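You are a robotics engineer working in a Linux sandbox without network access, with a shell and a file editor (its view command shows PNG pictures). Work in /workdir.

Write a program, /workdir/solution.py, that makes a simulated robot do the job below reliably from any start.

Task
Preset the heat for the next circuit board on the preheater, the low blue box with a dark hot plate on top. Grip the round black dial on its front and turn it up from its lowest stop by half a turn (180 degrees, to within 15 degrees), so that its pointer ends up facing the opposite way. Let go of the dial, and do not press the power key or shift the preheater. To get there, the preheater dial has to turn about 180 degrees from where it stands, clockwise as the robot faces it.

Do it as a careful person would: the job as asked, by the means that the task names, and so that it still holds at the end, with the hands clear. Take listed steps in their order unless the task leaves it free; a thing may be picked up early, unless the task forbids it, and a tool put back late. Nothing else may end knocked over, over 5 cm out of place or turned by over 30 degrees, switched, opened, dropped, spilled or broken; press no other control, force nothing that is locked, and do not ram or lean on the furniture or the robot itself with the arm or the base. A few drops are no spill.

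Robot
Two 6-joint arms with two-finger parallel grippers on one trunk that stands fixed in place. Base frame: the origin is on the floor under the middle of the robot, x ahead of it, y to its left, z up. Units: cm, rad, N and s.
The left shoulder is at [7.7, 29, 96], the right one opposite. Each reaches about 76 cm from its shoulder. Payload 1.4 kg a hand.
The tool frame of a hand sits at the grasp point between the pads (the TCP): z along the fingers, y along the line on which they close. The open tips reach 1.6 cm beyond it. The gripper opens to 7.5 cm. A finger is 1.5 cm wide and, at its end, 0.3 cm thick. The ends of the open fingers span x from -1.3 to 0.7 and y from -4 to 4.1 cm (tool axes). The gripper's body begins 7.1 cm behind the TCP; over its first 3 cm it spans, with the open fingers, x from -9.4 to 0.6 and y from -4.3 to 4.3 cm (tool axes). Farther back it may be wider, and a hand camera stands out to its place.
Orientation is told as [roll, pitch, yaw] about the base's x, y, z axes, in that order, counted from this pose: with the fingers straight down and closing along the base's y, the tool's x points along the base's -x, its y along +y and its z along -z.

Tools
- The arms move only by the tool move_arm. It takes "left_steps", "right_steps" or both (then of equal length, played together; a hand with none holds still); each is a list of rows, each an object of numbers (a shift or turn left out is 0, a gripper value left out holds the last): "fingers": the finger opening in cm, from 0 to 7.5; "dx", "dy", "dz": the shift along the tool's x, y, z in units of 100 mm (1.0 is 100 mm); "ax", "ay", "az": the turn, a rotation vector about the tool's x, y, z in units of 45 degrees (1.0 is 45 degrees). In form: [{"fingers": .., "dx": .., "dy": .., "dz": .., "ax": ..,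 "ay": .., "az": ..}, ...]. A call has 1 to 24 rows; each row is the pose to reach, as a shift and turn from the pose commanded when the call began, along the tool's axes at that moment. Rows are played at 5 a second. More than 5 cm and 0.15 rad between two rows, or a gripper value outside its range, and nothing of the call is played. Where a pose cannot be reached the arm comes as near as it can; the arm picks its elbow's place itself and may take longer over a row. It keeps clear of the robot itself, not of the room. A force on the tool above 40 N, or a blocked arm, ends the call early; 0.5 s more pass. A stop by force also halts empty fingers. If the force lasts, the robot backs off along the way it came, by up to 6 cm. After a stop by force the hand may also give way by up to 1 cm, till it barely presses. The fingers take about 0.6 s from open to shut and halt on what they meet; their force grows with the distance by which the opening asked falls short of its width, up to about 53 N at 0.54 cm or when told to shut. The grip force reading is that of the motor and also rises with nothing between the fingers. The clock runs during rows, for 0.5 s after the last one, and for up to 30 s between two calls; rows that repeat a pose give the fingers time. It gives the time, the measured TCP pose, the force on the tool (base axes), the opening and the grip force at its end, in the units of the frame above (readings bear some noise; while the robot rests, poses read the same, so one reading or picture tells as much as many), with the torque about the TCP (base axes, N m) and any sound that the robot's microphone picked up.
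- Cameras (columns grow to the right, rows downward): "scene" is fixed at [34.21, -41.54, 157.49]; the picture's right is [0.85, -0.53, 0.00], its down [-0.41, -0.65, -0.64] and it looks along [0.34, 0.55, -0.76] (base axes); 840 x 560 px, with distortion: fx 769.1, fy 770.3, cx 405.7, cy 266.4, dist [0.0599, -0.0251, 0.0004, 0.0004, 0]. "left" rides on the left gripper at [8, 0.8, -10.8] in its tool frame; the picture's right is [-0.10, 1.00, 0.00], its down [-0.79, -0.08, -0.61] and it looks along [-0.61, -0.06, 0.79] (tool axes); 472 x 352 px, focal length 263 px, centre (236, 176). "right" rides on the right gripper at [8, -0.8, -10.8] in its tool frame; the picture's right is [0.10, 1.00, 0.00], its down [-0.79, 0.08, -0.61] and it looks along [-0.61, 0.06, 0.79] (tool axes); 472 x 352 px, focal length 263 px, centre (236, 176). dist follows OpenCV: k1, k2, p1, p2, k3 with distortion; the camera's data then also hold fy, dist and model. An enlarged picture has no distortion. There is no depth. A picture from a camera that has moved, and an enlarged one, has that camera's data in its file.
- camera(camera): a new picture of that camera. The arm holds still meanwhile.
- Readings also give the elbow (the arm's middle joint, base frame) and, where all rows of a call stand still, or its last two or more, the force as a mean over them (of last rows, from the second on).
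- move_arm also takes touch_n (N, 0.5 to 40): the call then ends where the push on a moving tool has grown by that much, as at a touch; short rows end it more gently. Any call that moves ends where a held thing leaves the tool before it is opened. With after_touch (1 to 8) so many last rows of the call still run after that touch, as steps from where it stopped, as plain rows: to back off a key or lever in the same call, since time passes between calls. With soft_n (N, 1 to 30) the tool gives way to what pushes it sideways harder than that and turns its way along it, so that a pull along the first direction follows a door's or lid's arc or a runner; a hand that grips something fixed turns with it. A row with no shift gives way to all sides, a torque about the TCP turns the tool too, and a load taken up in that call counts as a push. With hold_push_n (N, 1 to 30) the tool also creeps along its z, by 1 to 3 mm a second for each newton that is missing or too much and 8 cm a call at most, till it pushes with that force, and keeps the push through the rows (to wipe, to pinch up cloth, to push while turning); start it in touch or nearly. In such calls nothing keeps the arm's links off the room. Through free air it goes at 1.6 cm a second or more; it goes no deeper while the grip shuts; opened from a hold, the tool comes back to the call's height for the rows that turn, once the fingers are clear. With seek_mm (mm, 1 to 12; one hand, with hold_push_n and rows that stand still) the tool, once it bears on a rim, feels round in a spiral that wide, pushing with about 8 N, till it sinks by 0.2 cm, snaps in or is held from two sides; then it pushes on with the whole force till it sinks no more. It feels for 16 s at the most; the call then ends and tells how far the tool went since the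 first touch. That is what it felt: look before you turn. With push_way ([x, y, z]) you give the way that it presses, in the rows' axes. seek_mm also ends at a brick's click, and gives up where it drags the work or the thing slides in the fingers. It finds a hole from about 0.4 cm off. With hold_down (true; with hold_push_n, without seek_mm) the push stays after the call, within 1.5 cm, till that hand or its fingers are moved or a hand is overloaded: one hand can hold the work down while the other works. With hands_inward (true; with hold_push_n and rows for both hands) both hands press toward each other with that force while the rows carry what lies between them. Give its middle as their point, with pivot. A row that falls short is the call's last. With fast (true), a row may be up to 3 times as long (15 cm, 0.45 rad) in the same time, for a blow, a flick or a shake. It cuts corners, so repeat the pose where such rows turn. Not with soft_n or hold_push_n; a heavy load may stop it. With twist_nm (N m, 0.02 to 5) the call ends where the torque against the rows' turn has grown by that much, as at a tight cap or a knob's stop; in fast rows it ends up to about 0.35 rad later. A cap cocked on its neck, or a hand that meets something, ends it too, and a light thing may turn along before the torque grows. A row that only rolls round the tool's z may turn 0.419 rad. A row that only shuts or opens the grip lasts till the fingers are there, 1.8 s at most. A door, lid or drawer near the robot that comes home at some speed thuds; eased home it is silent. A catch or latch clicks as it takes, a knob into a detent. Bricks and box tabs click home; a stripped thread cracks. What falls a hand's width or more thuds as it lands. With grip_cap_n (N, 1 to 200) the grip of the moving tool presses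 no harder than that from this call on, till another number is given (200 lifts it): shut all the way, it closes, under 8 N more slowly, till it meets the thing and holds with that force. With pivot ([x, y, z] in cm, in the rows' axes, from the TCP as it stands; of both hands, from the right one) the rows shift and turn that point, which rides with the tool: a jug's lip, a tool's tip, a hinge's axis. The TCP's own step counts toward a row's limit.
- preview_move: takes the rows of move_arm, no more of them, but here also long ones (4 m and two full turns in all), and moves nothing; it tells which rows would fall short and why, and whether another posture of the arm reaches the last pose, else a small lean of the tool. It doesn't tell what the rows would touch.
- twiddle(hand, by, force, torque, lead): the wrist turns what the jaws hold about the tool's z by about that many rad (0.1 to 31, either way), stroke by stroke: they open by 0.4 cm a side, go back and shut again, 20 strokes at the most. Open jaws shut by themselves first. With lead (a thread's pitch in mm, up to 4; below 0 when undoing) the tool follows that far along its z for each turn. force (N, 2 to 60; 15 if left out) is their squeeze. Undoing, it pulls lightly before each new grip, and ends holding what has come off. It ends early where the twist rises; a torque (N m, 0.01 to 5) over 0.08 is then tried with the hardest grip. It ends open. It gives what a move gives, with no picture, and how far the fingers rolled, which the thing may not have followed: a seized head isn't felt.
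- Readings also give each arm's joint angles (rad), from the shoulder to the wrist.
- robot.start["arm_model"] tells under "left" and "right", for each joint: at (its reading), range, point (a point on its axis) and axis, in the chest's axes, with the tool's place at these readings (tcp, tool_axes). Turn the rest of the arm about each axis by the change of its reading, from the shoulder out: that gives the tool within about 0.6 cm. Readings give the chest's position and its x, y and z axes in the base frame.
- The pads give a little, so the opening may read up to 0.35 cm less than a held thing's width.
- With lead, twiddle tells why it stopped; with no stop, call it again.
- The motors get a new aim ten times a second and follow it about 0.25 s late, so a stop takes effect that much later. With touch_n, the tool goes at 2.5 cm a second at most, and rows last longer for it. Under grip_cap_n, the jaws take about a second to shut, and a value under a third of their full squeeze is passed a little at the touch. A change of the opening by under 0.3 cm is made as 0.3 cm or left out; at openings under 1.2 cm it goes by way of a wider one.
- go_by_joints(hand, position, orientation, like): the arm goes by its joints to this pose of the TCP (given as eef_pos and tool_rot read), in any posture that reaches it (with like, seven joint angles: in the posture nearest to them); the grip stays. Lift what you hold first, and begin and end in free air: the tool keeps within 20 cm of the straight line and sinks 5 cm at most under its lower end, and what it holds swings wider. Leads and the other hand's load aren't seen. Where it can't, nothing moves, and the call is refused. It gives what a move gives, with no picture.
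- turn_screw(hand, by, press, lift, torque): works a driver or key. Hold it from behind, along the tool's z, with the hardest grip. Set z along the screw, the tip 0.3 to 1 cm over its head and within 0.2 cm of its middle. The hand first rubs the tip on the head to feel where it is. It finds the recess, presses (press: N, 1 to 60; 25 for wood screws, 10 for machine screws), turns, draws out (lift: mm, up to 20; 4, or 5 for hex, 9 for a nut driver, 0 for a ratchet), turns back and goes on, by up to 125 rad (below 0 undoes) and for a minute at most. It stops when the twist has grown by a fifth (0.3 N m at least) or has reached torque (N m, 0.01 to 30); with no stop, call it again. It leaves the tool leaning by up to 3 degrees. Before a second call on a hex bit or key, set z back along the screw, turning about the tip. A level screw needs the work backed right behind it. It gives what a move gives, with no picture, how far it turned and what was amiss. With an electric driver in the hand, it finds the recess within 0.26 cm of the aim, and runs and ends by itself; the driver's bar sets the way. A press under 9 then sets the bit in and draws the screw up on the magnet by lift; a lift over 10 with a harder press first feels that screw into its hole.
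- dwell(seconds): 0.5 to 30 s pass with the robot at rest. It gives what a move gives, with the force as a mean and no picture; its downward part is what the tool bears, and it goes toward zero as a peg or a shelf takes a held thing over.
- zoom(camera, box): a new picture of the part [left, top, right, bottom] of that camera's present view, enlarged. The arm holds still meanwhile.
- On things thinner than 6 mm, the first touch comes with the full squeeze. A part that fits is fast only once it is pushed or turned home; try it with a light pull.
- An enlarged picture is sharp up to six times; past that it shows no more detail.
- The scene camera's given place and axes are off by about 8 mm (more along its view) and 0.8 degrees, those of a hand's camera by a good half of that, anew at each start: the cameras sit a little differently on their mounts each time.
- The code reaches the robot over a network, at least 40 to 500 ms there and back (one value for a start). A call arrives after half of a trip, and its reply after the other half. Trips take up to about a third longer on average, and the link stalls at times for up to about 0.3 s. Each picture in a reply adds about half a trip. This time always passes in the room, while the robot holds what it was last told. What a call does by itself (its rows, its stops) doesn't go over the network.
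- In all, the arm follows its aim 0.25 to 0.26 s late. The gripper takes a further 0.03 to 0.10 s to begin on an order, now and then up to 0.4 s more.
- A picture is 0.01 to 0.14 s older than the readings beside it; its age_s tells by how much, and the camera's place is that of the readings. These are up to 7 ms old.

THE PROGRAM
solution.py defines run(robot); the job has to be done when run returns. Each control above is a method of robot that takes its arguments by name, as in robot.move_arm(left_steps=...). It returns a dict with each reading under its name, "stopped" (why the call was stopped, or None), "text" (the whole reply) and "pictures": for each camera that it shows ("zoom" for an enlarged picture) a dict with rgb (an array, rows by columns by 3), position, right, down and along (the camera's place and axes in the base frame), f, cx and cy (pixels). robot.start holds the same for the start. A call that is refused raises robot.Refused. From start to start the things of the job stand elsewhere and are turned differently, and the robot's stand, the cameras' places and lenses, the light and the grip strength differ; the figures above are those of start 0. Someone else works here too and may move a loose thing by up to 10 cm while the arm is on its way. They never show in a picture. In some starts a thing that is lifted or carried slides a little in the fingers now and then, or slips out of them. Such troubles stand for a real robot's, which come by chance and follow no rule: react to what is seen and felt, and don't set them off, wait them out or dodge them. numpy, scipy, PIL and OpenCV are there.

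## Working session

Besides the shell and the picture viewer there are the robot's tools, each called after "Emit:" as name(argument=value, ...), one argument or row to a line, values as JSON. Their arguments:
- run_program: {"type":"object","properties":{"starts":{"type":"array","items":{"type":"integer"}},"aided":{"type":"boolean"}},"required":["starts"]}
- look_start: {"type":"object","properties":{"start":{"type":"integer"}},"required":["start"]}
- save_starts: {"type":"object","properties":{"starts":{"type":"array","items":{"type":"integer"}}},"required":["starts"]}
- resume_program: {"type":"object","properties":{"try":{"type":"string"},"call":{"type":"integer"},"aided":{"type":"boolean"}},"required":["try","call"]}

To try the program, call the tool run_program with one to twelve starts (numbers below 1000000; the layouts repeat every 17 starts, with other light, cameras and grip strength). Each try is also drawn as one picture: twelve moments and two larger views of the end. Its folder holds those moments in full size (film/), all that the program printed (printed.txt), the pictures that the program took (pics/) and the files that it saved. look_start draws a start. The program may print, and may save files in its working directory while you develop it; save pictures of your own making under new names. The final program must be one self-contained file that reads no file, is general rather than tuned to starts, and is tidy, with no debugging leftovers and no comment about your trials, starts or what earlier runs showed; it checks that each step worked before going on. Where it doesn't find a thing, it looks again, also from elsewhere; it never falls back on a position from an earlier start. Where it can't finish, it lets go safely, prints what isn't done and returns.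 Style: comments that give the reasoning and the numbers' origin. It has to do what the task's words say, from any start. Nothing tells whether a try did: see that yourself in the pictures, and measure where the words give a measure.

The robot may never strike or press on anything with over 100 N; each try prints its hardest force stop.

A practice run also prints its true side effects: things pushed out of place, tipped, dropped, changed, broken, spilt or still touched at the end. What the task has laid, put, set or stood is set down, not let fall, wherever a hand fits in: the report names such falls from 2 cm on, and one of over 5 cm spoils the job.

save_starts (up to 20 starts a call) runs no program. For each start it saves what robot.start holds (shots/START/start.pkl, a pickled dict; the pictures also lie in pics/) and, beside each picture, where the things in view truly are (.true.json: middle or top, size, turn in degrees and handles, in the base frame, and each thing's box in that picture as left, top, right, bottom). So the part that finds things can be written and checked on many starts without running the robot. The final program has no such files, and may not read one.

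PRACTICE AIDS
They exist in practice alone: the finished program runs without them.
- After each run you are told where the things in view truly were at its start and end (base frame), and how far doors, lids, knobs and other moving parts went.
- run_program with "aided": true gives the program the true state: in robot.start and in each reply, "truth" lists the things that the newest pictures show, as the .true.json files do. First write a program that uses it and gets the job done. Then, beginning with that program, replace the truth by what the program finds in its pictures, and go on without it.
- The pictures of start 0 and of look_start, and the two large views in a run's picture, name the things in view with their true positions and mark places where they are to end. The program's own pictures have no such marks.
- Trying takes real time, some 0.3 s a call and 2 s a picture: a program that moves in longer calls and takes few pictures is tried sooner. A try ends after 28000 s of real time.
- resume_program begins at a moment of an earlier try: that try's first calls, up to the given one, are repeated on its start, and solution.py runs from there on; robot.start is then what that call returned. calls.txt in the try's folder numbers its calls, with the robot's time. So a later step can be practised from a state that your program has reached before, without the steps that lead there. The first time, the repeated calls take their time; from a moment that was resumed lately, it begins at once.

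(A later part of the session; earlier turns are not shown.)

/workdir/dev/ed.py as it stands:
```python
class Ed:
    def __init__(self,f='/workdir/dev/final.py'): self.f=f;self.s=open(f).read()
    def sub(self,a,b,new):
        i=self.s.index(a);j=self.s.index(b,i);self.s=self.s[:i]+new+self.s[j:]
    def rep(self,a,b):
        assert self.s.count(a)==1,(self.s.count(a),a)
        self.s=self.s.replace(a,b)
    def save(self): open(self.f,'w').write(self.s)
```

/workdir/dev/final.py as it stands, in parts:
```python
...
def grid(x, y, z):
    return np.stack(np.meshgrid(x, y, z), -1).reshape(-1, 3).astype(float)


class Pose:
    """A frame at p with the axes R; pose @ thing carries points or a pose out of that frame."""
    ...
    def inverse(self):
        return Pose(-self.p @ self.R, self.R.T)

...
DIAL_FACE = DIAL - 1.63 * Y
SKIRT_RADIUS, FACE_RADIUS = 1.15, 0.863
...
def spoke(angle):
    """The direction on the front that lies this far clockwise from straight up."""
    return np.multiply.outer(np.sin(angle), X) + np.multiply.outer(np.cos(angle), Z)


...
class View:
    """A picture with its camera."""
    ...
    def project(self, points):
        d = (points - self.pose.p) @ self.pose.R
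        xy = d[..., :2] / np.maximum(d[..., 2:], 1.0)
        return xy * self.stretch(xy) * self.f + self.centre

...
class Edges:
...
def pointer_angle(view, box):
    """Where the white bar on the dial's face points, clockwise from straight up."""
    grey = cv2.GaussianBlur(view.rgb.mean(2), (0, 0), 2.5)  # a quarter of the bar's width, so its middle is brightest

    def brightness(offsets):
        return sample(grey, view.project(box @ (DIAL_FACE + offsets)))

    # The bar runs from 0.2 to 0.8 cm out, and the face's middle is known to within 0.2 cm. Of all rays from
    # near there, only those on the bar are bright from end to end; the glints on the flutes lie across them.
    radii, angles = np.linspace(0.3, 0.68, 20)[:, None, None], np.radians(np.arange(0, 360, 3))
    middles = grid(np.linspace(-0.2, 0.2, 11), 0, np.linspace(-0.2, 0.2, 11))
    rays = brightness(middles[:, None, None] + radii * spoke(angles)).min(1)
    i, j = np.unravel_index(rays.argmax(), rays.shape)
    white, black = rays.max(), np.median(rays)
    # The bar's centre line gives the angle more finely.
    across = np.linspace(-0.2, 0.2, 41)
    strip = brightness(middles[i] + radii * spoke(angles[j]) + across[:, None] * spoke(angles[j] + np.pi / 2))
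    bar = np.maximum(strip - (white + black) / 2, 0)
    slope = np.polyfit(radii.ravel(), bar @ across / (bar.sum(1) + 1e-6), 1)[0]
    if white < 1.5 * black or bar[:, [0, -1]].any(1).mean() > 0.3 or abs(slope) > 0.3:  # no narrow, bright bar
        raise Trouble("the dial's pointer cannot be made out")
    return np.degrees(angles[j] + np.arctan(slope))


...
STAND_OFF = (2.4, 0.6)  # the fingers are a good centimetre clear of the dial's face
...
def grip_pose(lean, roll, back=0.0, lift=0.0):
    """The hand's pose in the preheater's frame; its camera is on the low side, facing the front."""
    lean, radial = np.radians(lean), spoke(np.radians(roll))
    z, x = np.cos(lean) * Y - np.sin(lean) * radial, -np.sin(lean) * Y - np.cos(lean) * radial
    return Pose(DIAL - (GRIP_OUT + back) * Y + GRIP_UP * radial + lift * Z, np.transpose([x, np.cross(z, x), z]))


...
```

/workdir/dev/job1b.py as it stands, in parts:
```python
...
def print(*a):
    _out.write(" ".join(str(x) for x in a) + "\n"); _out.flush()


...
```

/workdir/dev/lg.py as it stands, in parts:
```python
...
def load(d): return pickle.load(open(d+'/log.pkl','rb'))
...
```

Emit:
run_program(
  starts=[1014,1011,1031,1028,1022,1023,1021,1018,1039,1040,1048,1020],
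)

```text
start 1014: the program ran to its end; ended at 117 s after 74 calls; force stops 0; side effects: none; picture: runs/017_start1014/film.png
truly, at the start (base frame, cm): preheater dial middle [61.8, 12.2, 87.4], turned to 0.0 degrees (shut 0.0, open 240.0); board preheater middle [67.5, 4.0, 87.5], turned -173.0 degrees; pliers middle [53.2, -35.1, 85.8], turned -90.0 degrees
truly, at the end (base frame, cm): preheater dial middle [61.8, 12.3, 87.4], turned to 179.3 degrees (shut 0.0, open 240.0); board preheater middle [67.5, 4.1, 87.5], turned -173.0 degrees; preheater cord middle [81.1, 11.4, 87.7]; pliers middle [53.2, -35.1, 85.8], turned -90.0 degrees; preheater plug middle [89.0, 24.7, 90.1], turned -90.0 degrees; fume extractor cord middle [99.7, 19.9, 87.4]; fume extractor plug middle [102.0, 24.7, 90.1], turned -90.0 degrees
truly, parts that move: preheater dial turns from 0 (shut) to 240 (open) degrees: 0 at the start, 0 to 179.3 on the way, 179.3 at the end; preheater power key slides from 0 (shut) to 2 (open) mm: -0 at the start, -0 to -0 on the way, -0 at the end
Done: the dial is turned up by 179 degrees and the hands are clear.

start 1011: the program ran to its end; ended at 105 s after 61 calls; force stops 0; side effects: none; picture: runs/017_start1011/film.png
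truly, at the start (base frame, cm): preheater dial middle [55.7, 19.8, 87.4], turned to 0.0 degrees (shut 0.0, open 240.0); board preheater middle [63.1, 13.0, 87.5], turned -160.0 degrees; pliers middle [53.2, -35.1, 85.8], turned -90.0 degrees; preheater power key middle [51.9, 17.5, 87.6], slid to -0.0 (shut 0.0, open 0.2); iron cord middle [77.6, -35.4, 85.6]
truly, at the end (base frame, cm): preheater dial middle [55.8, 19.8, 87.4], turned to 178.4 degrees (shut 0.0, open 240.0); board preheater middle [63.1, 13.0, 87.5], turned -160.0 degrees; pliers middle [53.2, -35.1, 85.8], turned -90.0 degrees; preheater cord middle [79.4, 14.5, 87.6]; preheater plug middle [89.0, 24.7, 90.1], turned -90.0 degrees
truly, parts that move: preheater dial turns from 0 (shut) to 240 (open) degrees: 0 at the start, 0 to 178.4 on the way, 178.4 at the end; preheater power key slides from 0 (shut) to 2 (open) mm: -0 at the start, -0 to -0 on the way, -0 at the end
Done: the dial is turned up by 178 degrees and the hands are clear.

start 1031: the program ran to its end; ended at 115 s after 67 calls; force stops 0; side effects: none; picture: runs/017_start1031/film.png
truly, at the start (base frame, cm): preheater dial middle [61.8, 12.3, 87.4], turned to 0.0 degrees (shut 0.0, open 240.0); board preheater middle [67.5, 4.1, 87.5], turned -173.0 degrees; pliers middle [53.2, -35.1, 85.8], turned -90.0 degrees; preheater power key middle [57.6, 10.8, 87.6], slid to -0.0 (shut 0.0, open 0.2); iron cord middle [77.6, -35.4, 85.6]; flux brush middle [79.8, -45.2, 85.4], turned 2.0 degrees
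truly, at the end (base frame, cm): preheater dial middle [61.7, 12.3, 87.4], turned to 180.6 degrees (shut 0.0, open 240.0); board preheater middle [67.4, 4.1, 87.5], turned -172.0 degrees; preheater cord middle [81.0, 11.6, 87.7]; pliers middle [53.2, -35.1, 85.8], turned -90.0 degrees; preheater plug middle [89.0, 24.7, 90.1], turned -90.0 degrees
truly, parts that move: preheater dial turns from 0 (shut) to 240 (open) degrees: 0 at the start, 0 to 180.6 on the way, 180.6 at the end; preheater power key slides from 0 (shut) to 2 (open) mm: -0 at the start, -0 to -0 on the way, -0 at the end
Done: the dial is turned up by 180 degrees and the hands are clear.

start 1028: the program ran to its end; ended at 123 s after 76 calls; force stops 0; side effects: none; picture: runs/017_start1028/film.png
truly, at the start (base frame, cm): preheater dial middle [55.7, 19.8, 87.4], turned to 0.0 degrees (shut 0.0, open 240.0); board preheater middle [63.1, 13.0, 87.5], turned -160.0 degrees; pliers middle [53.2, -35.1, 85.8], turned -90.0 degrees; preheater power key middle [51.9, 17.5, 87.6], slid to -0.0 (shut 0.0, open 0.2); iron cord middle [77.6, -35.4, 85.6]; flux brush middle [79.8, -45.2, 85.4], turned 2.0 degrees; lacquer brush middle [79.8, -47.2, 85.4], turned 2.0 degrees
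truly, at the end (base frame, cm): preheater dial middle [55.7, 19.8, 87.4], turned to 178.8 degrees (shut 0.0, open 240.0); board preheater middle [63.1, 13.0, 87.5], turned -160.0 degrees; preheater power key middle [51.9, 17.5, 87.6], slid to -0.0 (shut 0.0, open 0.2); pliers middle [53.2, -35.1, 85.8], turned -90.0 degrees; preheater cord middle [79.4, 14.5, 87.6]; preheater plug middle [89.0, 24.7, 90.1], turned -90.0 degrees
truly, parts that move: preheater dial turns from 0 (shut) to 240 (open) degrees: 0 at the start, 0 to 178.8 on the way, 178.8 at the end; preheater power key slides from 0 (shut) to 2 (open) mm: -0 at the start, -0 to -0 on the way, -0 at the end
Done: the dial is turned up by 179 degrees and the hands are clear.

start 1022: the program ran to its end; ended at 380 s after 229 calls; force stops 0; side effects: none; picture: runs/017_start1022/film.png
truly, at the start (base frame, cm): preheater dial middle [72.9, -4.9, 87.4], turned to 0.0 degrees (shut 0.0, open 240.0); board preheater middle [82.8, -6.4, 87.5], turned -126.0 degrees
truly, at the end (base frame, cm): preheater dial middle [72.9, -4.8, 87.4], turned to 163.9 degrees (shut 0.0, open 240.0); board preheater middle [82.8, -6.4, 87.5], turned -126.0 degrees; preheater power key middle [71.0, -8.9, 87.6], slid to -0.0 (shut 0.0, open 0.2); preheater cord middle [102.5, 4.1, 87.9]
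truly, parts that move: preheater dial turns from 0 (shut) to 240 (open) degrees: 0 at the start, 0 to 163.9 on the way, 163.9 at the end; preheater power key slides from 0 (shut) to 2 (open) mm: -0 at the start, -0 to -0 on the way, -0 at the end
TROUBLE the dial's pointer cannot be made out
Let go, as the dial's pointer cannot be made out.
TROUBLE the dial's pointer cannot be made out
Let go, as the dial's pointer cannot be made out.
TROUBLE the dial's pointer cannot be made out
Let go, as the dial's pointer cannot be made out.
TROUBLE the dial's pointer cannot be made out
Let go, as the dial's pointer cannot be made out.
Not done: the dial was last seen turned by 147 of 180 degrees.

start 1023: the program ran to its end; ended at 146 s after 82 calls; force stops 0; side effects: none; picture: runs/017_start1023/film.png
truly, at the start (base frame, cm): preheater dial middle [64.8, 3.2, 87.4], turned to 0.0 degrees (shut 0.0, open 240.0); board preheater middle [65.8, 13.1, 87.5], turned -33.0 degrees; pliers middle [43.2, -30.1, 85.8], turned -90.0 degrees; preheater power key middle [69.0, 1.5, 87.6], slid to -0.0 (shut 0.0, open 0.2); iron cord middle [67.6, -30.4, 85.6]; preheater cord middle [67.8, 31.9, 88.5]
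truly, at the end (base frame, cm): preheater dial middle [64.8, 3.2, 87.4], turned to 180.0 degrees (shut 0.0, open 240.0); board preheater middle [65.8, 13.1, 87.5], turned -33.0 degrees; preheater power key middle [69.0, 1.5, 87.6], slid to -0.0 (shut 0.0, open 0.2); glass dish middle [77.0, -10.5, 85.7], turned -90.0 degrees; soldering iron middle [80.1, -21.5, 89.1], turned -90.0 degrees; solder mask lid middle [85.2, -10.5, 87.7], turned -90.0 degrees; iron cord middle [67.6, -30.4, 85.6]; solder mask pot middle [85.2, -10.5, 86.3], turned -90.0 degrees; iron stand middle [81.7, -21.5, 87.6], turned -90.0 degrees; curing start key middle [90.0, -12.0, 86.6], slid to -0.0 (shut 0.0, open 0.2); curing box lid middle [95.4, -7.0, 90.3], turned to -0.0 degrees (shut 0.0, open 105.0); ultraviolet curing box middle [95.5, -7.0, 87.4], turned -90.0 degrees; flux brush middle [69.8, -40.2, 85.4], turned 2.0 degrees; preheater cord middle [67.8, 31.9, 88.5]; lacquer brush middle [69.8, -42.2, 85.4], turned 2.0 degrees; preheater plug middle [79.0, 29.7, 90.1], turned -90.0 degrees
truly, parts that move: preheater dial turns from 0 (shut) to 240 (open) degrees: 0 at the start, 0 to 180 on the way, 180 at the end; preheater power key slides from 0 (shut) to 2 (open) mm: -0 at the start, -0 to -0 on the way, -0 at the end; curing start key slides from 0 (shut) to 2 (open) mm: -0 at the start, -0 to -0 on the way, -0 at the end; curing box lid turns from 0 (shut) to 105 (open) degrees: -0 at the start, -0 to -0 on the way, -0 at the end
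Done: the dial is turned up by 180 degrees and the hands are clear.

start 1021: the program ran to its end; ended at 125 s after 62 calls; force stops 0; side effects: none; picture: runs/017_start1021/film.png
truly, at the start (base frame, cm): preheater dial middle [57.0, 0.3, 87.4], turned to 0.0 degrees (shut 0.0, open 240.0); board preheater middle [65.9, 4.7, 87.5], turned -91.0 degrees; preheater power key middle [57.8, -4.1, 87.6], slid to -0.0 (shut 0.0, open 0.2); pliers middle [48.2, -35.1, 85.8], turned -90.0 degrees
truly, at the end (base frame, cm): preheater dial middle [57.0, 0.3, 87.4], turned to 178.6 degrees (shut 0.0, open 240.0); board preheater middle [65.9, 4.7, 87.5], turned -91.0 degrees; preheater power key middle [57.8, -4.1, 87.6], slid to -0.0 (shut 0.0, open 0.2); pliers middle [48.2, -35.1, 85.8], turned -90.0 degrees; preheater cord middle [77.6, 17.9, 87.5]; glass dish middle [82.0, -15.5, 85.7], turned -90.0 degrees; preheater plug middle [84.0, 24.7, 90.1], turned -90.0 degrees
truly, parts that move: preheater dial turns from 0 (shut) to 240 (open) degrees: 0 at the start, 0 to 178.6 on the way, 178.6 at the end; preheater power key slides from 0 (shut) to 2 (open) mm: -0 at the start, -0 to -0 on the way, -0 at the end; curing start key slides from 0 (shut) to 2 (open) mm: -0 at the start, -0 to -0 on the way, -0 at the end
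Done: the dial is turned up by 179 degrees and the hands are clear.

start 1018: the program ran to its end; ended at 102 s after 61 calls; force stops 0; side effects: none; picture: runs/017_start1018/film.png
truly, at the start (base frame, cm): preheater dial middle [60.2, -0.7, 87.4], turned to 0.0 degrees (shut 0.0, open 240.0); board preheater middle [65.9, 7.5, 87.5], turned -62.0 degrees; pliers middle [43.2, -35.1, 85.8], turned -90.0 degrees; iron cord middle [67.6, -35.4, 85.6]; flux brush middle [69.8, -45.2, 85.4], turned 2.0 degrees; lacquer brush middle [69.8, -47.2, 85.4], turned 2.0 degrees; preheater power key middle [63.1, -4.2, 87.6], slid to -0.0 (shut 0.0, open 0.2); preheater cord middle [73.4, 19.7, 87.5]; soldering iron middle [80.1, -26.5, 89.1], turned -90.0 degrees; preheater plug middle [79.0, 24.7, 90.1], turned -90.0 degrees; glass dish middle [77.0, -15.5, 85.7], turned -90.0 degrees; small solder reel middle [74.5, -51.5, 86.6], turned -90.0 degrees; iron stand middle [81.7, -26.5, 87.6], turned -90.0 degrees; control board middle [66.5, -63.1, 86.9], turned -96.0 degrees
truly, at the end (base frame, cm): preheater dial middle [60.2, -0.7, 87.4], turned to 178.7 degrees (shut 0.0, open 240.0); board preheater middle [65.9, 7.5, 87.5], turned -62.0 degrees; preheater power key middle [63.1, -4.2, 87.6], slid to -0.0 (shut 0.0, open 0.2); glass dish middle [77.0, -15.5, 85.7], turned -90.0 degrees; pliers middle [43.2, -35.1, 85.8], turned -90.0 degrees; soldering iron middle [80.1, -26.5, 89.1], turned -90.0 degrees; preheater cord middle [73.4, 19.7, 87.5]; iron cord middle [67.6, -35.4, 85.6]; solder mask lid middle [85.2, -15.5, 87.7], turned -90.0 degrees; solder mask pot middle [85.2, -15.5, 86.3], turned -90.0 degrees; iron stand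 middle [81.7, -26.5, 87.6], turned -90.0 degrees; preheater plug middle [79.0, 24.7, 90.1], turned -90.0 degrees; curing start key middle [90.0, -17.0, 86.6], slid to -0.0 (shut 0.0, open 0.2)
truly, parts that move: preheater dial turns from 0 (shut) to 240 (open) degrees: 0 at the start, 0 to 178.7 on the way, 178.7 at the end; preheater power key slides from 0 (shut) to 2 (open) mm: -0 at the start, -0 to -0 on the way, -0 at the end; curing start key slides from 0 (shut) to 2 (open) mm: -0 at the start, -0 to -0 on the way, -0 at the end; curing box lid turns from 0 (shut) to 105 (open) degrees: -0 at the start, -0 to -0 on the way, -0 at the end
Done: the dial is turned up by 178 degrees and the hands are clear.

start 1039: the program ran to its end; ended at 381 s after 253 calls; force stops 0; side effects: none; picture: runs/017_start1039/film.png
truly, at the start (base frame, cm): preheater dial middle [72.9, -4.9, 87.4], turned to 0.0 degrees (shut 0.0, open 240.0); board preheater middle [82.8, -6.4, 87.5], turned -126.0 degrees; preheater power key middle [71.0, -9.0, 87.6], slid to -0.0 (shut 0.0, open 0.2)
truly, at the end (base frame, cm): preheater dial middle [72.9, -4.8, 87.4], turned to 181.1 degrees (shut 0.0, open 240.0); board preheater middle [82.8, -6.4, 87.5], turned -126.0 degrees; preheater power key middle [71.0, -8.9, 87.6], slid to -0.0 (shut 0.0, open 0.2); preheater cord middle [102.5, 4.1, 87.9]
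truly, parts that move: preheater dial turns from 0 (shut) to 240 (open) degrees: 0 at the start, 0 to 181.1 on the way, 181.1 at the end; preheater power key slides from 0 (shut) to 2 (open) mm: -0 at the start, -0 to -0 on the way, -0 at the end
TROUBLE the dial's pointer cannot be made out
Let go, as the dial's pointer cannot be made out.
Done: the dial is turned up by 181 degrees and the hands are clear.

start 1040: the program ran to its end; ended at 167 s after 82 calls; force stops 0; side effects: none; picture: runs/017_start1040/film.png
truly, at the start (base frame, cm): preheater dial middle [64.8, 3.2, 87.4], turned to 0.0 degrees (shut 0.0, open 240.0); board preheater middle [65.8, 13.1, 87.5], turned -33.0 degrees; pliers middle [43.2, -30.1, 85.8], turned -90.0 degrees; iron cord middle [67.6, -30.4, 85.6]; preheater power key middle [69.0, 1.5, 87.6], slid to -0.0 (shut 0.0, open 0.2)
truly, at the end (base frame, cm): preheater dial middle [64.8, 3.2, 87.4], turned to 179.4 degrees (shut 0.0, open 240.0); board preheater middle [65.8, 13.1, 87.5], turned -33.0 degrees; preheater power key middle [69.0, 1.5, 87.6], slid to -0.0 (shut 0.0, open 0.2); glass dish middle [77.0, -10.5, 85.7], turned -90.0 degrees; iron cord middle [67.6, -30.4, 85.6]; solder mask lid middle [85.2, -10.5, 87.7], turned -90.0 degrees; pliers middle [43.2, -30.1, 85.8], turned -90.0 degrees; solder mask pot middle [85.2, -10.5, 86.3], turned -90.0 degrees; iron stand middle [81.7, -21.5, 87.6], turned -90.0 degrees; curing start key middle [90.0, -12.0, 86.6], slid to -0.0 (shut 0.0, open 0.2); flux brush middle [69.8, -40.2, 85.4], turned 2.0 degrees; curing box lid middle [95.4, -7.0, 90.3], turned to -0.0 degrees (shut 0.0, open 105.0); ultraviolet curing box middle [95.5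, -7.0, 87.4], turned -90.0 degrees; lacquer brush middle [69.8, -42.2, 85.4], turned 2.0 degrees; preheater cord middle [67.8, 31.9, 88.5]; used carbon filter middle [94.9, 13.9, 94.4], turned -78.0 degrees
truly, parts that move: preheater dial turns from 0 (shut) to 240 (open) degrees: 0 at the start, 0 to 179.4 on the way, 179.4 at the end; preheater power key slides from 0 (shut) to 2 (open) mm: -0 at the start, -0 to -0 on the way, -0 at the end; curing start key slides from 0 (shut) to 2 (open) mm: -0 at the start, -0 to -0 on the way, -0 at the end; curing box lid turns from 0 (shut) to 105 (open) degrees: -0 at the start, -0 to -0 on the way, -0 at the end
Done: the dial is turned up by 180 degrees and the hands are clear.

start 1048: the program ran to its end; ended at 129 s after 70 calls; force stops 0; side effects: none; picture: runs/017_start1048/film.png
truly, at the start (base frame, cm): preheater dial middle [61.8, 12.3, 87.4], turned to 0.0 degrees (shut 0.0, open 240.0); board preheater middle [67.5, 4.1, 87.5], turned -173.0 degrees; pliers middle [53.2, -35.1, 85.8], turned -90.0 degrees; iron cord middle [77.6, -35.4, 85.6]
truly, at the end (base frame, cm): preheater dial middle [61.6, 12.3, 87.4], turned to 181.4 degrees (shut 0.0, open 240.0); board preheater middle [67.4, 4.2, 87.5], turned -172.0 degrees; preheater power key middle [57.4, 10.8, 87.6], slid to -0.0 (shut 0.0, open 0.2); preheater cord middle [81.0, 11.5, 87.7]; pliers middle [53.2, -35.1, 85.8], turned -90.0 degrees; preheater plug middle [89.0, 24.7, 90.1], turned -90.0 degrees; fume extractor cord middle [99.6, 19.9, 87.4]
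truly, parts that move: preheater dial turns from 0 (shut) to 240 (open) degrees: 0 at the start, 0 to 181.4 on the way, 181.4 at the end; preheater power key slides from 0 (shut) to 2 (open) mm: -0 at the start, -0 to -0 on the way, -0 at the end
Done: the dial is turned up by 181 degrees and the hands are clear.

start 1020: the program ran to its end; ended at 130 s after 61 calls; force stops 0; side effects: none; picture: runs/017_start1020/film.png
truly, at the start (base frame, cm): preheater dial middle [58.9, 3.3, 87.4], turned to 0.0 degrees (shut 0.0, open 240.0); board preheater middle [66.0, 10.3, 87.5], turned -73.0 degrees; pliers middle [48.2, -35.1, 85.8], turned -90.0 degrees; preheater power key middle [61.0, -0.6, 87.6], slid to -0.0 (shut 0.0, open 0.2)
truly, at the end (base frame, cm): preheater dial middle [58.9, 3.3, 87.4], turned to 176.6 degrees (shut 0.0, open 240.0); board preheater middle [66.0, 10.3, 87.5], turned -73.0 degrees; preheater power key middle [61.0, -0.6, 87.6], slid to -0.0 (shut 0.0, open 0.2); preheater cord middle [77.0, 20.0, 87.7]; glass dish middle [82.0, -15.5, 85.7], turned -90.0 degrees; iron cord middle [72.5, -35.4, 85.6]
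truly, parts that move: preheater dial turns from 0 (shut) to 240 (open) degrees: 0 at the start, 0 to 176.6 on the way, 176.6 at the end; preheater power key slides from 0 (shut) to 2 (open) mm: -0 at the start, -0 to -0 on the way, -0 at the end; curing box lid turns from 0 (shut) to 105 (open) degrees: -0 at the start, -0 to -0 on the way, -0 at the end
Done: the dial is turned up by 176 degrees and the hands are clear.
```

```bash
cd /workdir; cp dev/final.py solution.py; cd dev; cat > an8.py <<'E'
from lg import *
ims=[]
for d in sys.argv[1:]:
    for e in load(d):
        if e['kind']=='zoom' and e['angle'] is None:
            v=View(e['picture']);box=Pose(*e['box']);im=e['picture']['rgb'][...,::-1].copy()
            for r in (FACE_RADIUS,):
                for p in v.project(box@(DIAL_FACE+r*spoke(np.radians(np.arange(0,360,20))))): cv2.circle(im,(int(p[0]+.5),int(p[1]+.5)),1,(0,0,255),-1)
            ims.append(im)
while len(ims)%3: ims.append(ims[0]*0)
cv2.imwrite('/tmp/sheet.png',np.vstack([np.hstack(ims[i:i+3]) for i in range(0,len(ims),3)]))
E
python an8.py ../runs/017_*; python lg.py ../runs/017_start1022 | cut -c1-150 | grep -v fingers | head -70
```

```text
../runs/017_start1022
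r lean 41 roll  50.0 (10, 11)    off [ 0.86 -1.32  1.35] rot [ 1.9 -2.4  3.1] track [-0.09  0.02 -0.15] share 0.96 dial 30/38 j [0.58 0.71 1.22 0.16 2
r lean 41 roll  50.0 (8, 6)      off [-0.04 -0.25 -0.33] rot [ 0.2 -0.1 -0.1] track [-0.01 -0.01 -0.22] share 0.99 dial 37/39 j [0.53 0.86 1.22 0.01 2
r lean 41 roll  50.0 (5, 2.5)    off [ 0.2   0.13 -0.13] rot [ 0.3 -0.3 -0.3] track [ 0.05  0.06 -0.14] share 0.99 dial 38/40 j [ 0.47  0.96  1.18 -0.
r lean 41 roll  52.5 (2.4, 0.6)  off [-0.02  0.15  0.02] rot [0.5 0.4 0.4] track [-0.12  0.07  0.01] share 0.97 dial 27/31 j [ 0.43  1.03  1.14 -0.13 
r lean 41 roll  60.0 (2.4, 0.6)  off [-0.01 -0.16 -0.59] rot [ 0.1 -0.3 -0.1] track [-0.02 -0.17 -0.52] share 0.96 dial 38/44 j [ 0.43  1.03  1.26 -0.
r lean 41 roll  45.0 (2.4, 0.6)  off [0.25 0.32 0.15] rot [0.1 0.  0.2] track [0.03 0.   0.19] share 0.97 dial 31/35 j [0.44 1.07 0.97 0.1  2.02 1.26]
   zoom 239.95591322360585
r lean 41 roll  45.0 ()          off [-0.25 -0.29  0.45] rot [0.7 0.3 0.2] track [-0.17  0.01  0.43] share 0.93 dial 23/32 j [0.41 1.15 0.83 0.15 2.  
r lean 41 roll  45.0 ()          off [-0.19  0.04  0.4 ] rot [-0.1  0.5  0.3] track [-0.18  0.07  0.37] share 0.96 dial 28/34 j [0.4  1.16 0.81 0.17 1
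r lean 41 roll  60.0 (2.4, 0.6)  off [ 0.16  0.3  -0.09] rot [ 0.2  0.3 -0.2] track [-0.02  0.08 -0.06] share 0.97 dial 29/33 j [ 0.42  1.02  1.25 -0.
   zoom 255.7484968633937
r lean 41 roll  45.0 (2.4, 0.6)  off [ 0.09  0.26 -0.07] rot [ 0.6 -0.1 -0.4] track [-0.02 -0.06  0.03] share 0.99 dial 37/38 j [0.45 1.09 0.94 0.12 2
r lean 41 roll  45.0 ()          off [-0.13 -0.33  0.35] rot [-0.   0.2  0.7] track [-0.03 -0.    0.27] share 0.97 dial 31/35 j [0.41 1.15 0.82 0.17 1
r lean 41 roll  45.0 ()          off [-0.   -0.01  0.31] rot [ 0.4  0.3 -0.6] track [0.   0.03 0.3 ] share 0.99 dial 37/39 j [0.41 1.16 0.81 0.17 1.99
r lean 41 roll  59.9 (2.4, 0.6)  off [ 0.01  0.11 -0.1 ] rot [ 0.5  0.1 -0.4] track [ 0.01  0.07 -0.08] share 0.95 dial 29/35 j [ 0.43  1.02  1.24 -0.
   zoom 272.74916905068864
r lean 41 roll  45.0 (2.4, 0.6)  off [ 0.14  0.24 -0.25] rot [-0.  -0.  -0.6] track [ 0.08 -0.07 -0.17] share 0.97 dial 38/42 j [0.44 1.09 0.94 0.13 2
r lean 41 roll  45.0 ()          off [ 0.01 -0.24  0.3 ] rot [-0.3 -0.2  0.2] track [0.08 0.02 0.22] share 0.96 dial 36/42 j [0.41 1.15 0.82 0.18 1.98
r lean 41 roll  59.7 (2.4, 0.6)  off [ 0.01  0.   -0.04] rot [ 0.2 -0.  -0.3] track [-0.02  0.02 -0.03] share 0.95 dial 29/35 j [ 0.43  1.02  1.24 -0.
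   zoom 292.2389919584325
r lean 41 roll  45.0 (2.4, 0.6)  off [ 0.12  0.28 -0.18] rot [ 0.2 -0.1 -0.6] track [ 0.04  0.01 -0.09] share 0.96 dial 35/41 j [0.44 1.09 0.94 0.13 2
r lean 41 roll  45.0 ()          off [-0.08 -0.26  0.29] rot [ 0.6 -0.1  0.3] track [-0.01  0.02  0.22] share 1.00 dial 37/37 j [0.41 1.16 0.81 0.17 1
r lean 41 roll  59.2 (2.4, 0.6)  off [-0.11 -0.08 -0.24] rot [-0.2 -0.1  0.3] track [-0.12 -0.13 -0.19] share 0.95 dial 32/38 j [ 0.43  1.02  1.22 -0.
   zoom 305.4239698970482
r lean 41 roll  45.0 (2.4, 0.6)  off [ 0.11  0.19 -0.1 ] rot [-0.2  0.1 -0.4] track [ 0.05 -0.08 -0.03] share 0.98 dial 38/41 j [0.44 1.09 0.93 0.14 2
r lean 41 roll  45.0 ()          off [-0.74 -1.45  0.3 ] rot [-0.8 -0.1  2.1] track [-0.56 -1.07  0.27] share 0.98 dial 25/27 j [0.42 1.16 0.8  0.2  1
r lean 41 roll  45.0 ()          off [0.07 0.2  0.27] rot [-1.4  0.5  0.5] track [-0.01  0.15  0.2 ] share 1.00 dial 41/41 j [0.39 1.16 0.8  0.18 1.97
r lean 41 roll  59.3 (2.4, 0.6)  off [0.56 0.84 0.25] rot [ 0.8 -0.1 -2.3] track [0.51 0.93 0.19] share 0.95 dial 31/37 j [ 0.42  1.02  1.22 -0.26  1.
   zoom 319.7480102333736
r lean 41 roll  45.0 (2.4, 0.6)  off [0.25 0.8  0.27] rot [ 0.3  0.1 -1. ] track [0.12 0.4  0.3 ] share 0.96 dial 31/36 j [0.44 1.09 0.93 0.13 2.04 1.
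r lean 41 roll  45.0 ()          off [0.03 0.08 0.47] rot [ 0.6 -0.2 -0.6] track [0.1  0.38 0.43] share 0.99 dial 36/38 j [0.41 1.16 0.81 0.16 2.01 1.
r lean 41 roll  45.0 ()          off [-0.08  0.03 -0.13] rot [ 0.   0.1 -0.1] track [-0.03  0.05 -0.1 ] share 0.98 dial 39/42 j [0.41 1.17 0.81 0.16 1
r lean 41 roll  59.3 (2.4, 0.6)  off [-0.01  0.11 -0.39] rot [-0.1  0.3 -0. ] track [ 0.02  0.06 -0.33] share 0.97 dial 39/43 j [ 0.42  1.03  1.23 -0.
   zoom 335.63510609561035
r lean 41 roll  45.0 (2.4, 0.6)  off [0.09 0.32 0.11] rot [ 0.3  0.2 -0.1] track [0.01 0.02 0.18] share 0.99 dial 32/33 j [0.44 1.08 0.94 0.12 2.02 1.
r lean 41 roll  45.0 ()          off [-0.18 -0.27  0.46] rot [ 0.5 -0.1  0.1] track [-0.07  0.05  0.39] share 0.95 dial 24/31 j [0.41 1.16 0.81 0.17 1
r lean 41 roll  45.0 ()          off [-0.05 -0.09  0.12] rot [0.2 0.2 0.4] track [-0.09 -0.09  0.11] share 0.98 dial 40/43 j [0.4  1.16 0.81 0.17 1.98
r lean 41 roll  59.1 (2.4, 0.6)  off [-0.04 -0.05 -0.03] rot [-0.2  0.2  0.3] track [-0.07 -0.09  0.  ] share 0.97 dial 28/32 j [ 0.43  1.02  1.22 -0.
   zoom 349.45959784478794
r lean 41 roll  45.0 (2.4, 0.6)  off [-0.01  0.32  0.16] rot [ 0.3  0.1 -0.4] track [-0.08  0.03  0.26] share 1.00 dial 31/31 j [0.44 1.09 0.91 0.15 2
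r lean 41 roll  45.0 ()          off [-0.24 -0.42  0.2 ] rot [-0.2 -0.   1. ] track [-0.14 -0.11  0.16] share 0.99 dial 37/39 j [0.41 1.17 0.79 0.2  1
r lean 41 roll  45.0 ()          off [-0.24 -0.02  0.52] rot [-0.9  0.5  0.3] track [-0.24 -0.04  0.49] share 1.00 dial 33/33 j [0.4  1.17 0.77 0.21 1
r lean 41 roll  45.0 ()          off [-0.1   0.13  0.21] rot [ 0.8  0.2 -0.4] track [-0.25 -0.1   0.33] share 0.99 dial 39/41 j [0.41 1.17 0.79 0.18 1
r lean 41 roll  59.1 (2.4, 0.6)  off [ 0.03 -0.05 -0.24] rot [0.3 0.2 0. ] track [ 0.09 -0.01 -0.26] share 0.97 dial 38/42 j [ 0.43  1.02  1.23 -0.27 
   zoom 4.12177461950226
r lean 41 roll  45.0 (2.4, 0.6)  off [ 0.07  0.12 -0.32] rot [ 0.1 -0.1  0.4] track [ 0.1   0.03 -0.3 ] share 1.00 dial 41/41 j [0.44 1.09 0.93 0.14 2
r lean 41 roll  45.0 ()          off [-0.1  -0.25  0.3 ] rot [ 0.6 -0.1  0.2] track [-0.02  0.07  0.18] share 1.00 dial 33/33 j [0.41 1.16 0.79 0.19 1
r lean 41 roll  59.0 (2.4, 0.6)  off [ 0.01 -0.05 -0.17] rot [-0.  -0.5 -0.2] track [ 0.   -0.01 -0.15] share 0.96 dial 34/40 j [ 0.43  1.02  1.21 -0.
   zoom None
   TROUBLE the dial's pointer cannot be made out
r lean 38 roll  42.5 (10, 11)    off [ 1.04 -1.16  1.62] rot [ 1.1 -2.2  2.5] track [0.12 0.12 0.2 ] share 0.97 dial 32/39 j [0.61 0.79 1.   0.39 2.21
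r lean 38 roll  42.5 (8, 6)      off [-0.02 -0.07  0.28] rot [ 0.6  0.3 -0.3] track [0.   0.23 0.38] share 0.99 dial 40/40 j [0.56 0.92 1.04 0.21 2.19
r lean 38 roll  42.5 (5, 2.5)    off [0.25 0.27 0.33] rot [ 0.8 -0.1 -0. ] track [0.09 0.16 0.38] share 0.99 dial 41/42 j [0.5  1.   1.   0.14 2.14 1.
r lean 41 roll  52.5 (2.4, 0.6)  off [0.12 0.02 0.08] rot [ 0.1  0.2 -0.8] track [ 0.04  0.03 -0.02] share 0.97 dial 31/35 j [ 0.43  1.03  1.14 -0.12 
r lean 41 roll  60.0 (2.4, 0.6)  off [ 0.09  0.01 -0.18] rot [ 0.2  0.3 -0.4] track [ 0.04  0.04 -0.16] share 0.94 dial 34/42 j [ 0.42  1.02  1.26 -0.
r lean 41 roll  45.0 (2.4, 0.6)  off [ 0.27  0.36 -0.15] rot [ 0.4  0.3 -0.2] track [ 0.03  0.05 -0.12] share 0.98 dial 37/40 j [0.44 1.08 0.97 0.09 2
   zoom None
   TROUBLE the dial's pointer cannot be made out
r lean 38 roll  42.5 (10, 11)    off [ 1.01 -1.18  1.41] rot [ 1.1 -2.1  2.6] track [ 0.04 -0.01  0.13] share 0.97 dial 34/39 j [0.61 0.79 1.01 0.38 2
r lean 38 roll  42.5 (8, 6)      off [-0.15 -0.19  0.46] rot [ 0.5  0.5 -0.1] track [-0.1   0.06  0.54] share 0.99 dial 39/40 j [0.56 0.92 1.03 0.22 2
r lean 38 roll  42.5 (5, 2.5)    off [0.16 0.14 0.16] rot [0.6 0.3 0.1] track [-0.04  0.1   0.23] share 1.00 dial 42/42 j [0.5  1.01 1.   0.14 2.14 1.
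r lean 41 roll  52.5 (2.4, 0.6)  off [-0.17  0.1   0.56] rot [0.3 0.9 0. ] track [-0.23 -0.01  0.43] share 0.98 dial 23/25 j [ 0.43  1.03  1.12 -0.12 
r lean 41 roll  60.0 (2.4, 0.6)  off [ 0.03 -0.05 -0.38] rot [ 0.1 -0.1 -0.5] track [ 0.02  0.01 -0.37] share 0.94 dial 34/42 j [ 0.43  1.03  1.25 -0.
r lean 41 roll  45.0 (2.4, 0.6)  off [ 0.29  0.18 -0.2 ] rot [ 0.2 -0.1 -0.4] track [ 0.06 -0.09 -0.17] share 0.96 dial 35/40 j [0.44 1.08 0.96 0.1  2
   zoom 18.735746008939056
r lean 41 roll  45.0 ()          off [-0.02 -0.3   0.3 ] rot [1.1 0.2 0. ] track [ 0.06 -0.01  0.24] share 0.96 dial 36/42 j [0.41 1.15 0.84 0.14 2.  
r lean 41 roll  58.7 (2.4, 0.6)  off [ 0.14  0.21 -0.01] rot [ 0.2  0.1 -0. ] track [-0.08 -0.06  0.07] share 0.97 dial 29/33 j [ 0.42  1.02  1.23 -0.
   zoom 26.719800541968848
r lean 41 roll  45.0 (2.4, 0.6)  off [0.07 0.28 0.21] rot [-0.1  0.4  0.1] track [-0.01  0.01  0.27] share 1.00 dial 34/34 j [0.44 1.09 0.93 0.14 2.01
```

View /tmp/sheet.png

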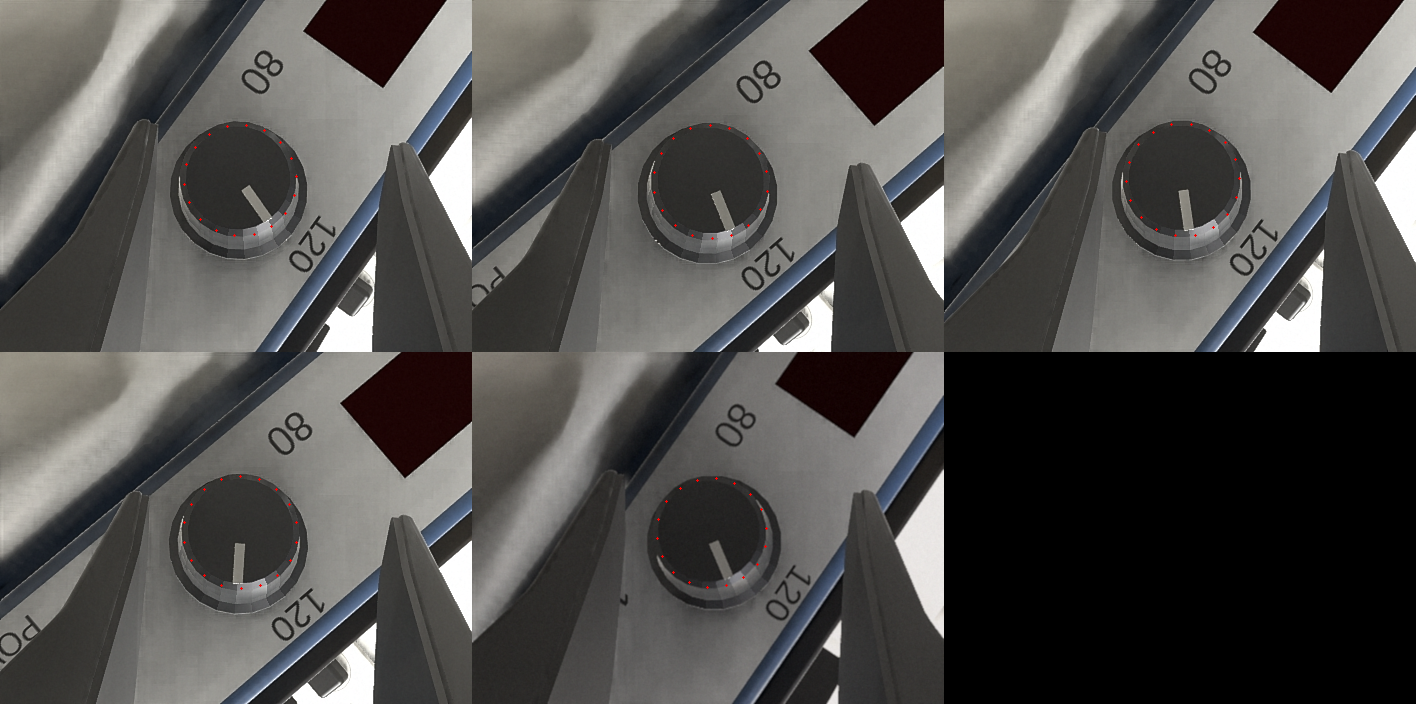

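```bash
cd /workdir/dev; python - <<'E'
from ed import Ed
e=Ed()
e.sub("    # The bar runs from 0.2 to 0.8 cm out, and","    # The bar's centre line",'''    # The face's middle is known to within 0.2 cm, and the bar runs from 0.2 to 0.8 cm out, where glints on
    # the flutes may join it. So look for a ray that is dark at 0.1 cm and bright all along from 0.3 to 0.62.
    radii, angles = np.linspace(0.3, 0.62, 17)[:, None, None], np.radians(np.arange(0, 360, 3))
    middles = grid(np.linspace(-0.2, 0.2, 11), 0, np.linspace(-0.2, 0.2, 11))
    rays = brightness(middles[:, None, None] + radii * spoke(angles)).min(1)
    rise = rays - brightness(middles[:, None] + 0.1 * spoke(angles))
    i, j = np.unravel_index(rise.argmax(), rise.shape)
    white, black = rays[i, j], np.median(rays)
''')
e.save()
E
python t_ptr.py
cat > an14.py <<'E'
from lg import *
A=[];n=0;S=[]
for d in sys.argv[1:]:
    prev=None;rows=[];cnt=0;L=load(d);z=[e['angle'] for e in L if e['kind']=='zoom' and e['angle'] is not None]
    for e in L:
        k=e['kind']
        if k=='visit': prev,v=(v if 'v' in dir() else None),e
        if k=='look': l=e;pose=Pose(*e['reading'])@Pose(*e['mount'])
        if k=='match' and not e['args'] and e['box'] is not None:
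            want=grip_pose(v['lean'],v['roll'],*v['station']);h=Pose(*e['box']).inverse()@pose;o=h.p-want.p
            rad=spoke(np.radians(v['roll']));f=[o@np.cross(Y,rad),o[1],o@rad,o[2]]
            if v['station']==(): 
                if prev['station']!=(): rows.append(f)
                else: cnt+=1
            elif v['station']==STAND_OFF: S.append(f)
    rows=np.array(rows);A+=list(rows)
    print(d[-9:],l['hand'][0],v['lean'],v['rolls'][[0,-1]],len(rows),'extra',cnt,'mean',rows.mean(0),'max',np.abs(rows).max(0),'turned %.1f'%((z[-1]-z[0])%360),'first %.1f'%z[0])
A=np.array(A);S=np.array(S);print('in: across, depth, radial, z',A.mean(0),A.std(0),np.percentile(np.abs(A),[90,99,100],axis=0).round(2).tolist())
print('stand-off',S.mean(0),S.std(0),S.min(0),S.max(0))
E
python an14.py ../runs/017_*; python an12.py 0.3 ../runs/017_*
```

```text
016_start1004 [283.96 283.99 283.92 284.1  284.02 283.88] nan
016_start1014 [17.1  17.01 17.1    nan 17.13 17.04] 24.03422703547497
016_start1014 [55.83 55.79 55.86 55.85   nan 55.86] nan
016_start1017 [14.76   nan   nan 14.64   nan 14.73] 24.166184786978178
017_start1039 [2.52 2.48 2.54  nan 2.5  2.37] 362.19187062671324
133 [0.15 0.01 0.01 0.01 0.01 0.01] [1.05 0.07 0.08 0.1  0.08 0.09] 0.022528521612558663
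1 [240.    65.28] err 0.3
4 [239.87  59.69] err 0.1
5 [239.55  58.27] err 0.3
7 [239.53  58.81] err 0.4
9 [239.92  62.16] err -0.2
10 [239.98  61.46] err -0.3
14 [239.75  59.83] err 0.3
15 [239.83  61.73] err 0.5
16 [240.09  59.74] err -0.2
19 [240.26  54.25] err -0.1
accepted off the dial 13 of 266
start1011 l 41 [-5. 45.] 4 extra 0 mean [-0.03 -0.09 -0.05 -0.05] max [0.19 0.15 0.36 0.34] turned 178.3 first 240.5
start1014 l 41 [15. 60.] 5 extra 2 mean [-0.35 -0.23  0.16  0.25] max [0.43 0.27 0.22 0.29] turned 179.2 first 240.3
start1018 r 41 [-25.  25.] 4 extra 0 mean [-0.2   0.02  0.03 -0.06] max [0.35 0.15 0.14 0.21] turned 177.8 first 240.7
start1020 r 38 [-25.  25.] 4 extra 0 mean [-0.2  -0.04  0.15  0.05] max [0.24 0.19 0.22 0.12] turned 176.5 first 240.1
start1021 l 38 [-30.  20.] 4 extra 0 mean [-0.   -0.    0.06  0.05] max [0.04 0.09 0.09 0.09] turned 178.9 first 240.0
start1022 r 41 [45. 60.] 11 extra 8 mean [-0.36 -0.38  0.11  0.33] max [0.73 1.45 0.35 0.47] turned 146.8 first 240.0
start1023 r 38 [-50. -15.] 6 extra 0 mean [ 0.08  0.13 -0.05  0.03] max [0.17 0.22 0.17 0.13] turned 180.4 first 239.5
start1028 l 41 [-5. 45.] 5 extra 2 mean [-0.02 -0.14 -0.17 -0.17] max [0.35 0.29 0.52 0.49] turned 179.1 first 239.7
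start1031 l 41 [15. 60.] 4 extra 2 mean [-0.22 -0.19  0.07  0.13] max [0.38 0.21 0.3  0.31] turned 180.0 first 240.1
start1039 r 41 [40. 50.] 18 extra 13 mean [-0.24 -0.33 -0.03  0.17] max [0.39 0.43 0.58 0.68] turned 181.3 first 240.0
start1040 r 38 [-50. -15.] 6 extra 0 mean [ 0.13  0.12 -0.05  0.06] max [0.27 0.26 0.3  0.18] turned 179.6 first 239.7
start1048 l 41 [15. 60.] 4 extra 4 mean [-0.47 -0.24  0.23  0.35] max [0.58 0.31 0.47 0.6 ] turned 181.1 first 240.2
in: across, depth, radial, z [-0.18 -0.17  0.03  0.13] [0.22 0.24 0.18 0.22] [[0.4, 0.4, 0.3, 0.34], [0.62, 0.7, 0.54, 0.62], [0.73, 1.45, 0.58, 0.68]]
stand-off [ 0.09  0.1  -0.01 -0.06] [0.18 0.17 0.19 0.22] [-0.55 -0.23 -0.59 -0.68] [0.63 0.84 0.61 0.57]
T start1011 -5.0 (2.4, 0.6) [0.83 0.62 0.59]
T start1011 -5.0 () [0.81 0.53 0.6 ]
T start1028 20.0 (10, 11) [0.27 0.11 0.21]
T start1028 20.0 (10, 11) [0.27 0.13 0.26]
339 true  pct 0,1,5,50 [[0.2748091603053435, 0.80377239199157, 0.84, 0.959349593495935], [0.10526315789473684, 0.4927906976744186, 0.6186813186813187, 0.9090909090909091], [0.2127659574468085, 0.5976153846153845, 0.7137662337662338, 0.9636363636363636]]
254 false pct 50,95,99,100 [[0.42, 0.61, 0.63, 0.64], [0.11, 0.29, 0.5, 1.0], [0.16, 0.26, 0.31, 0.31]]
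```

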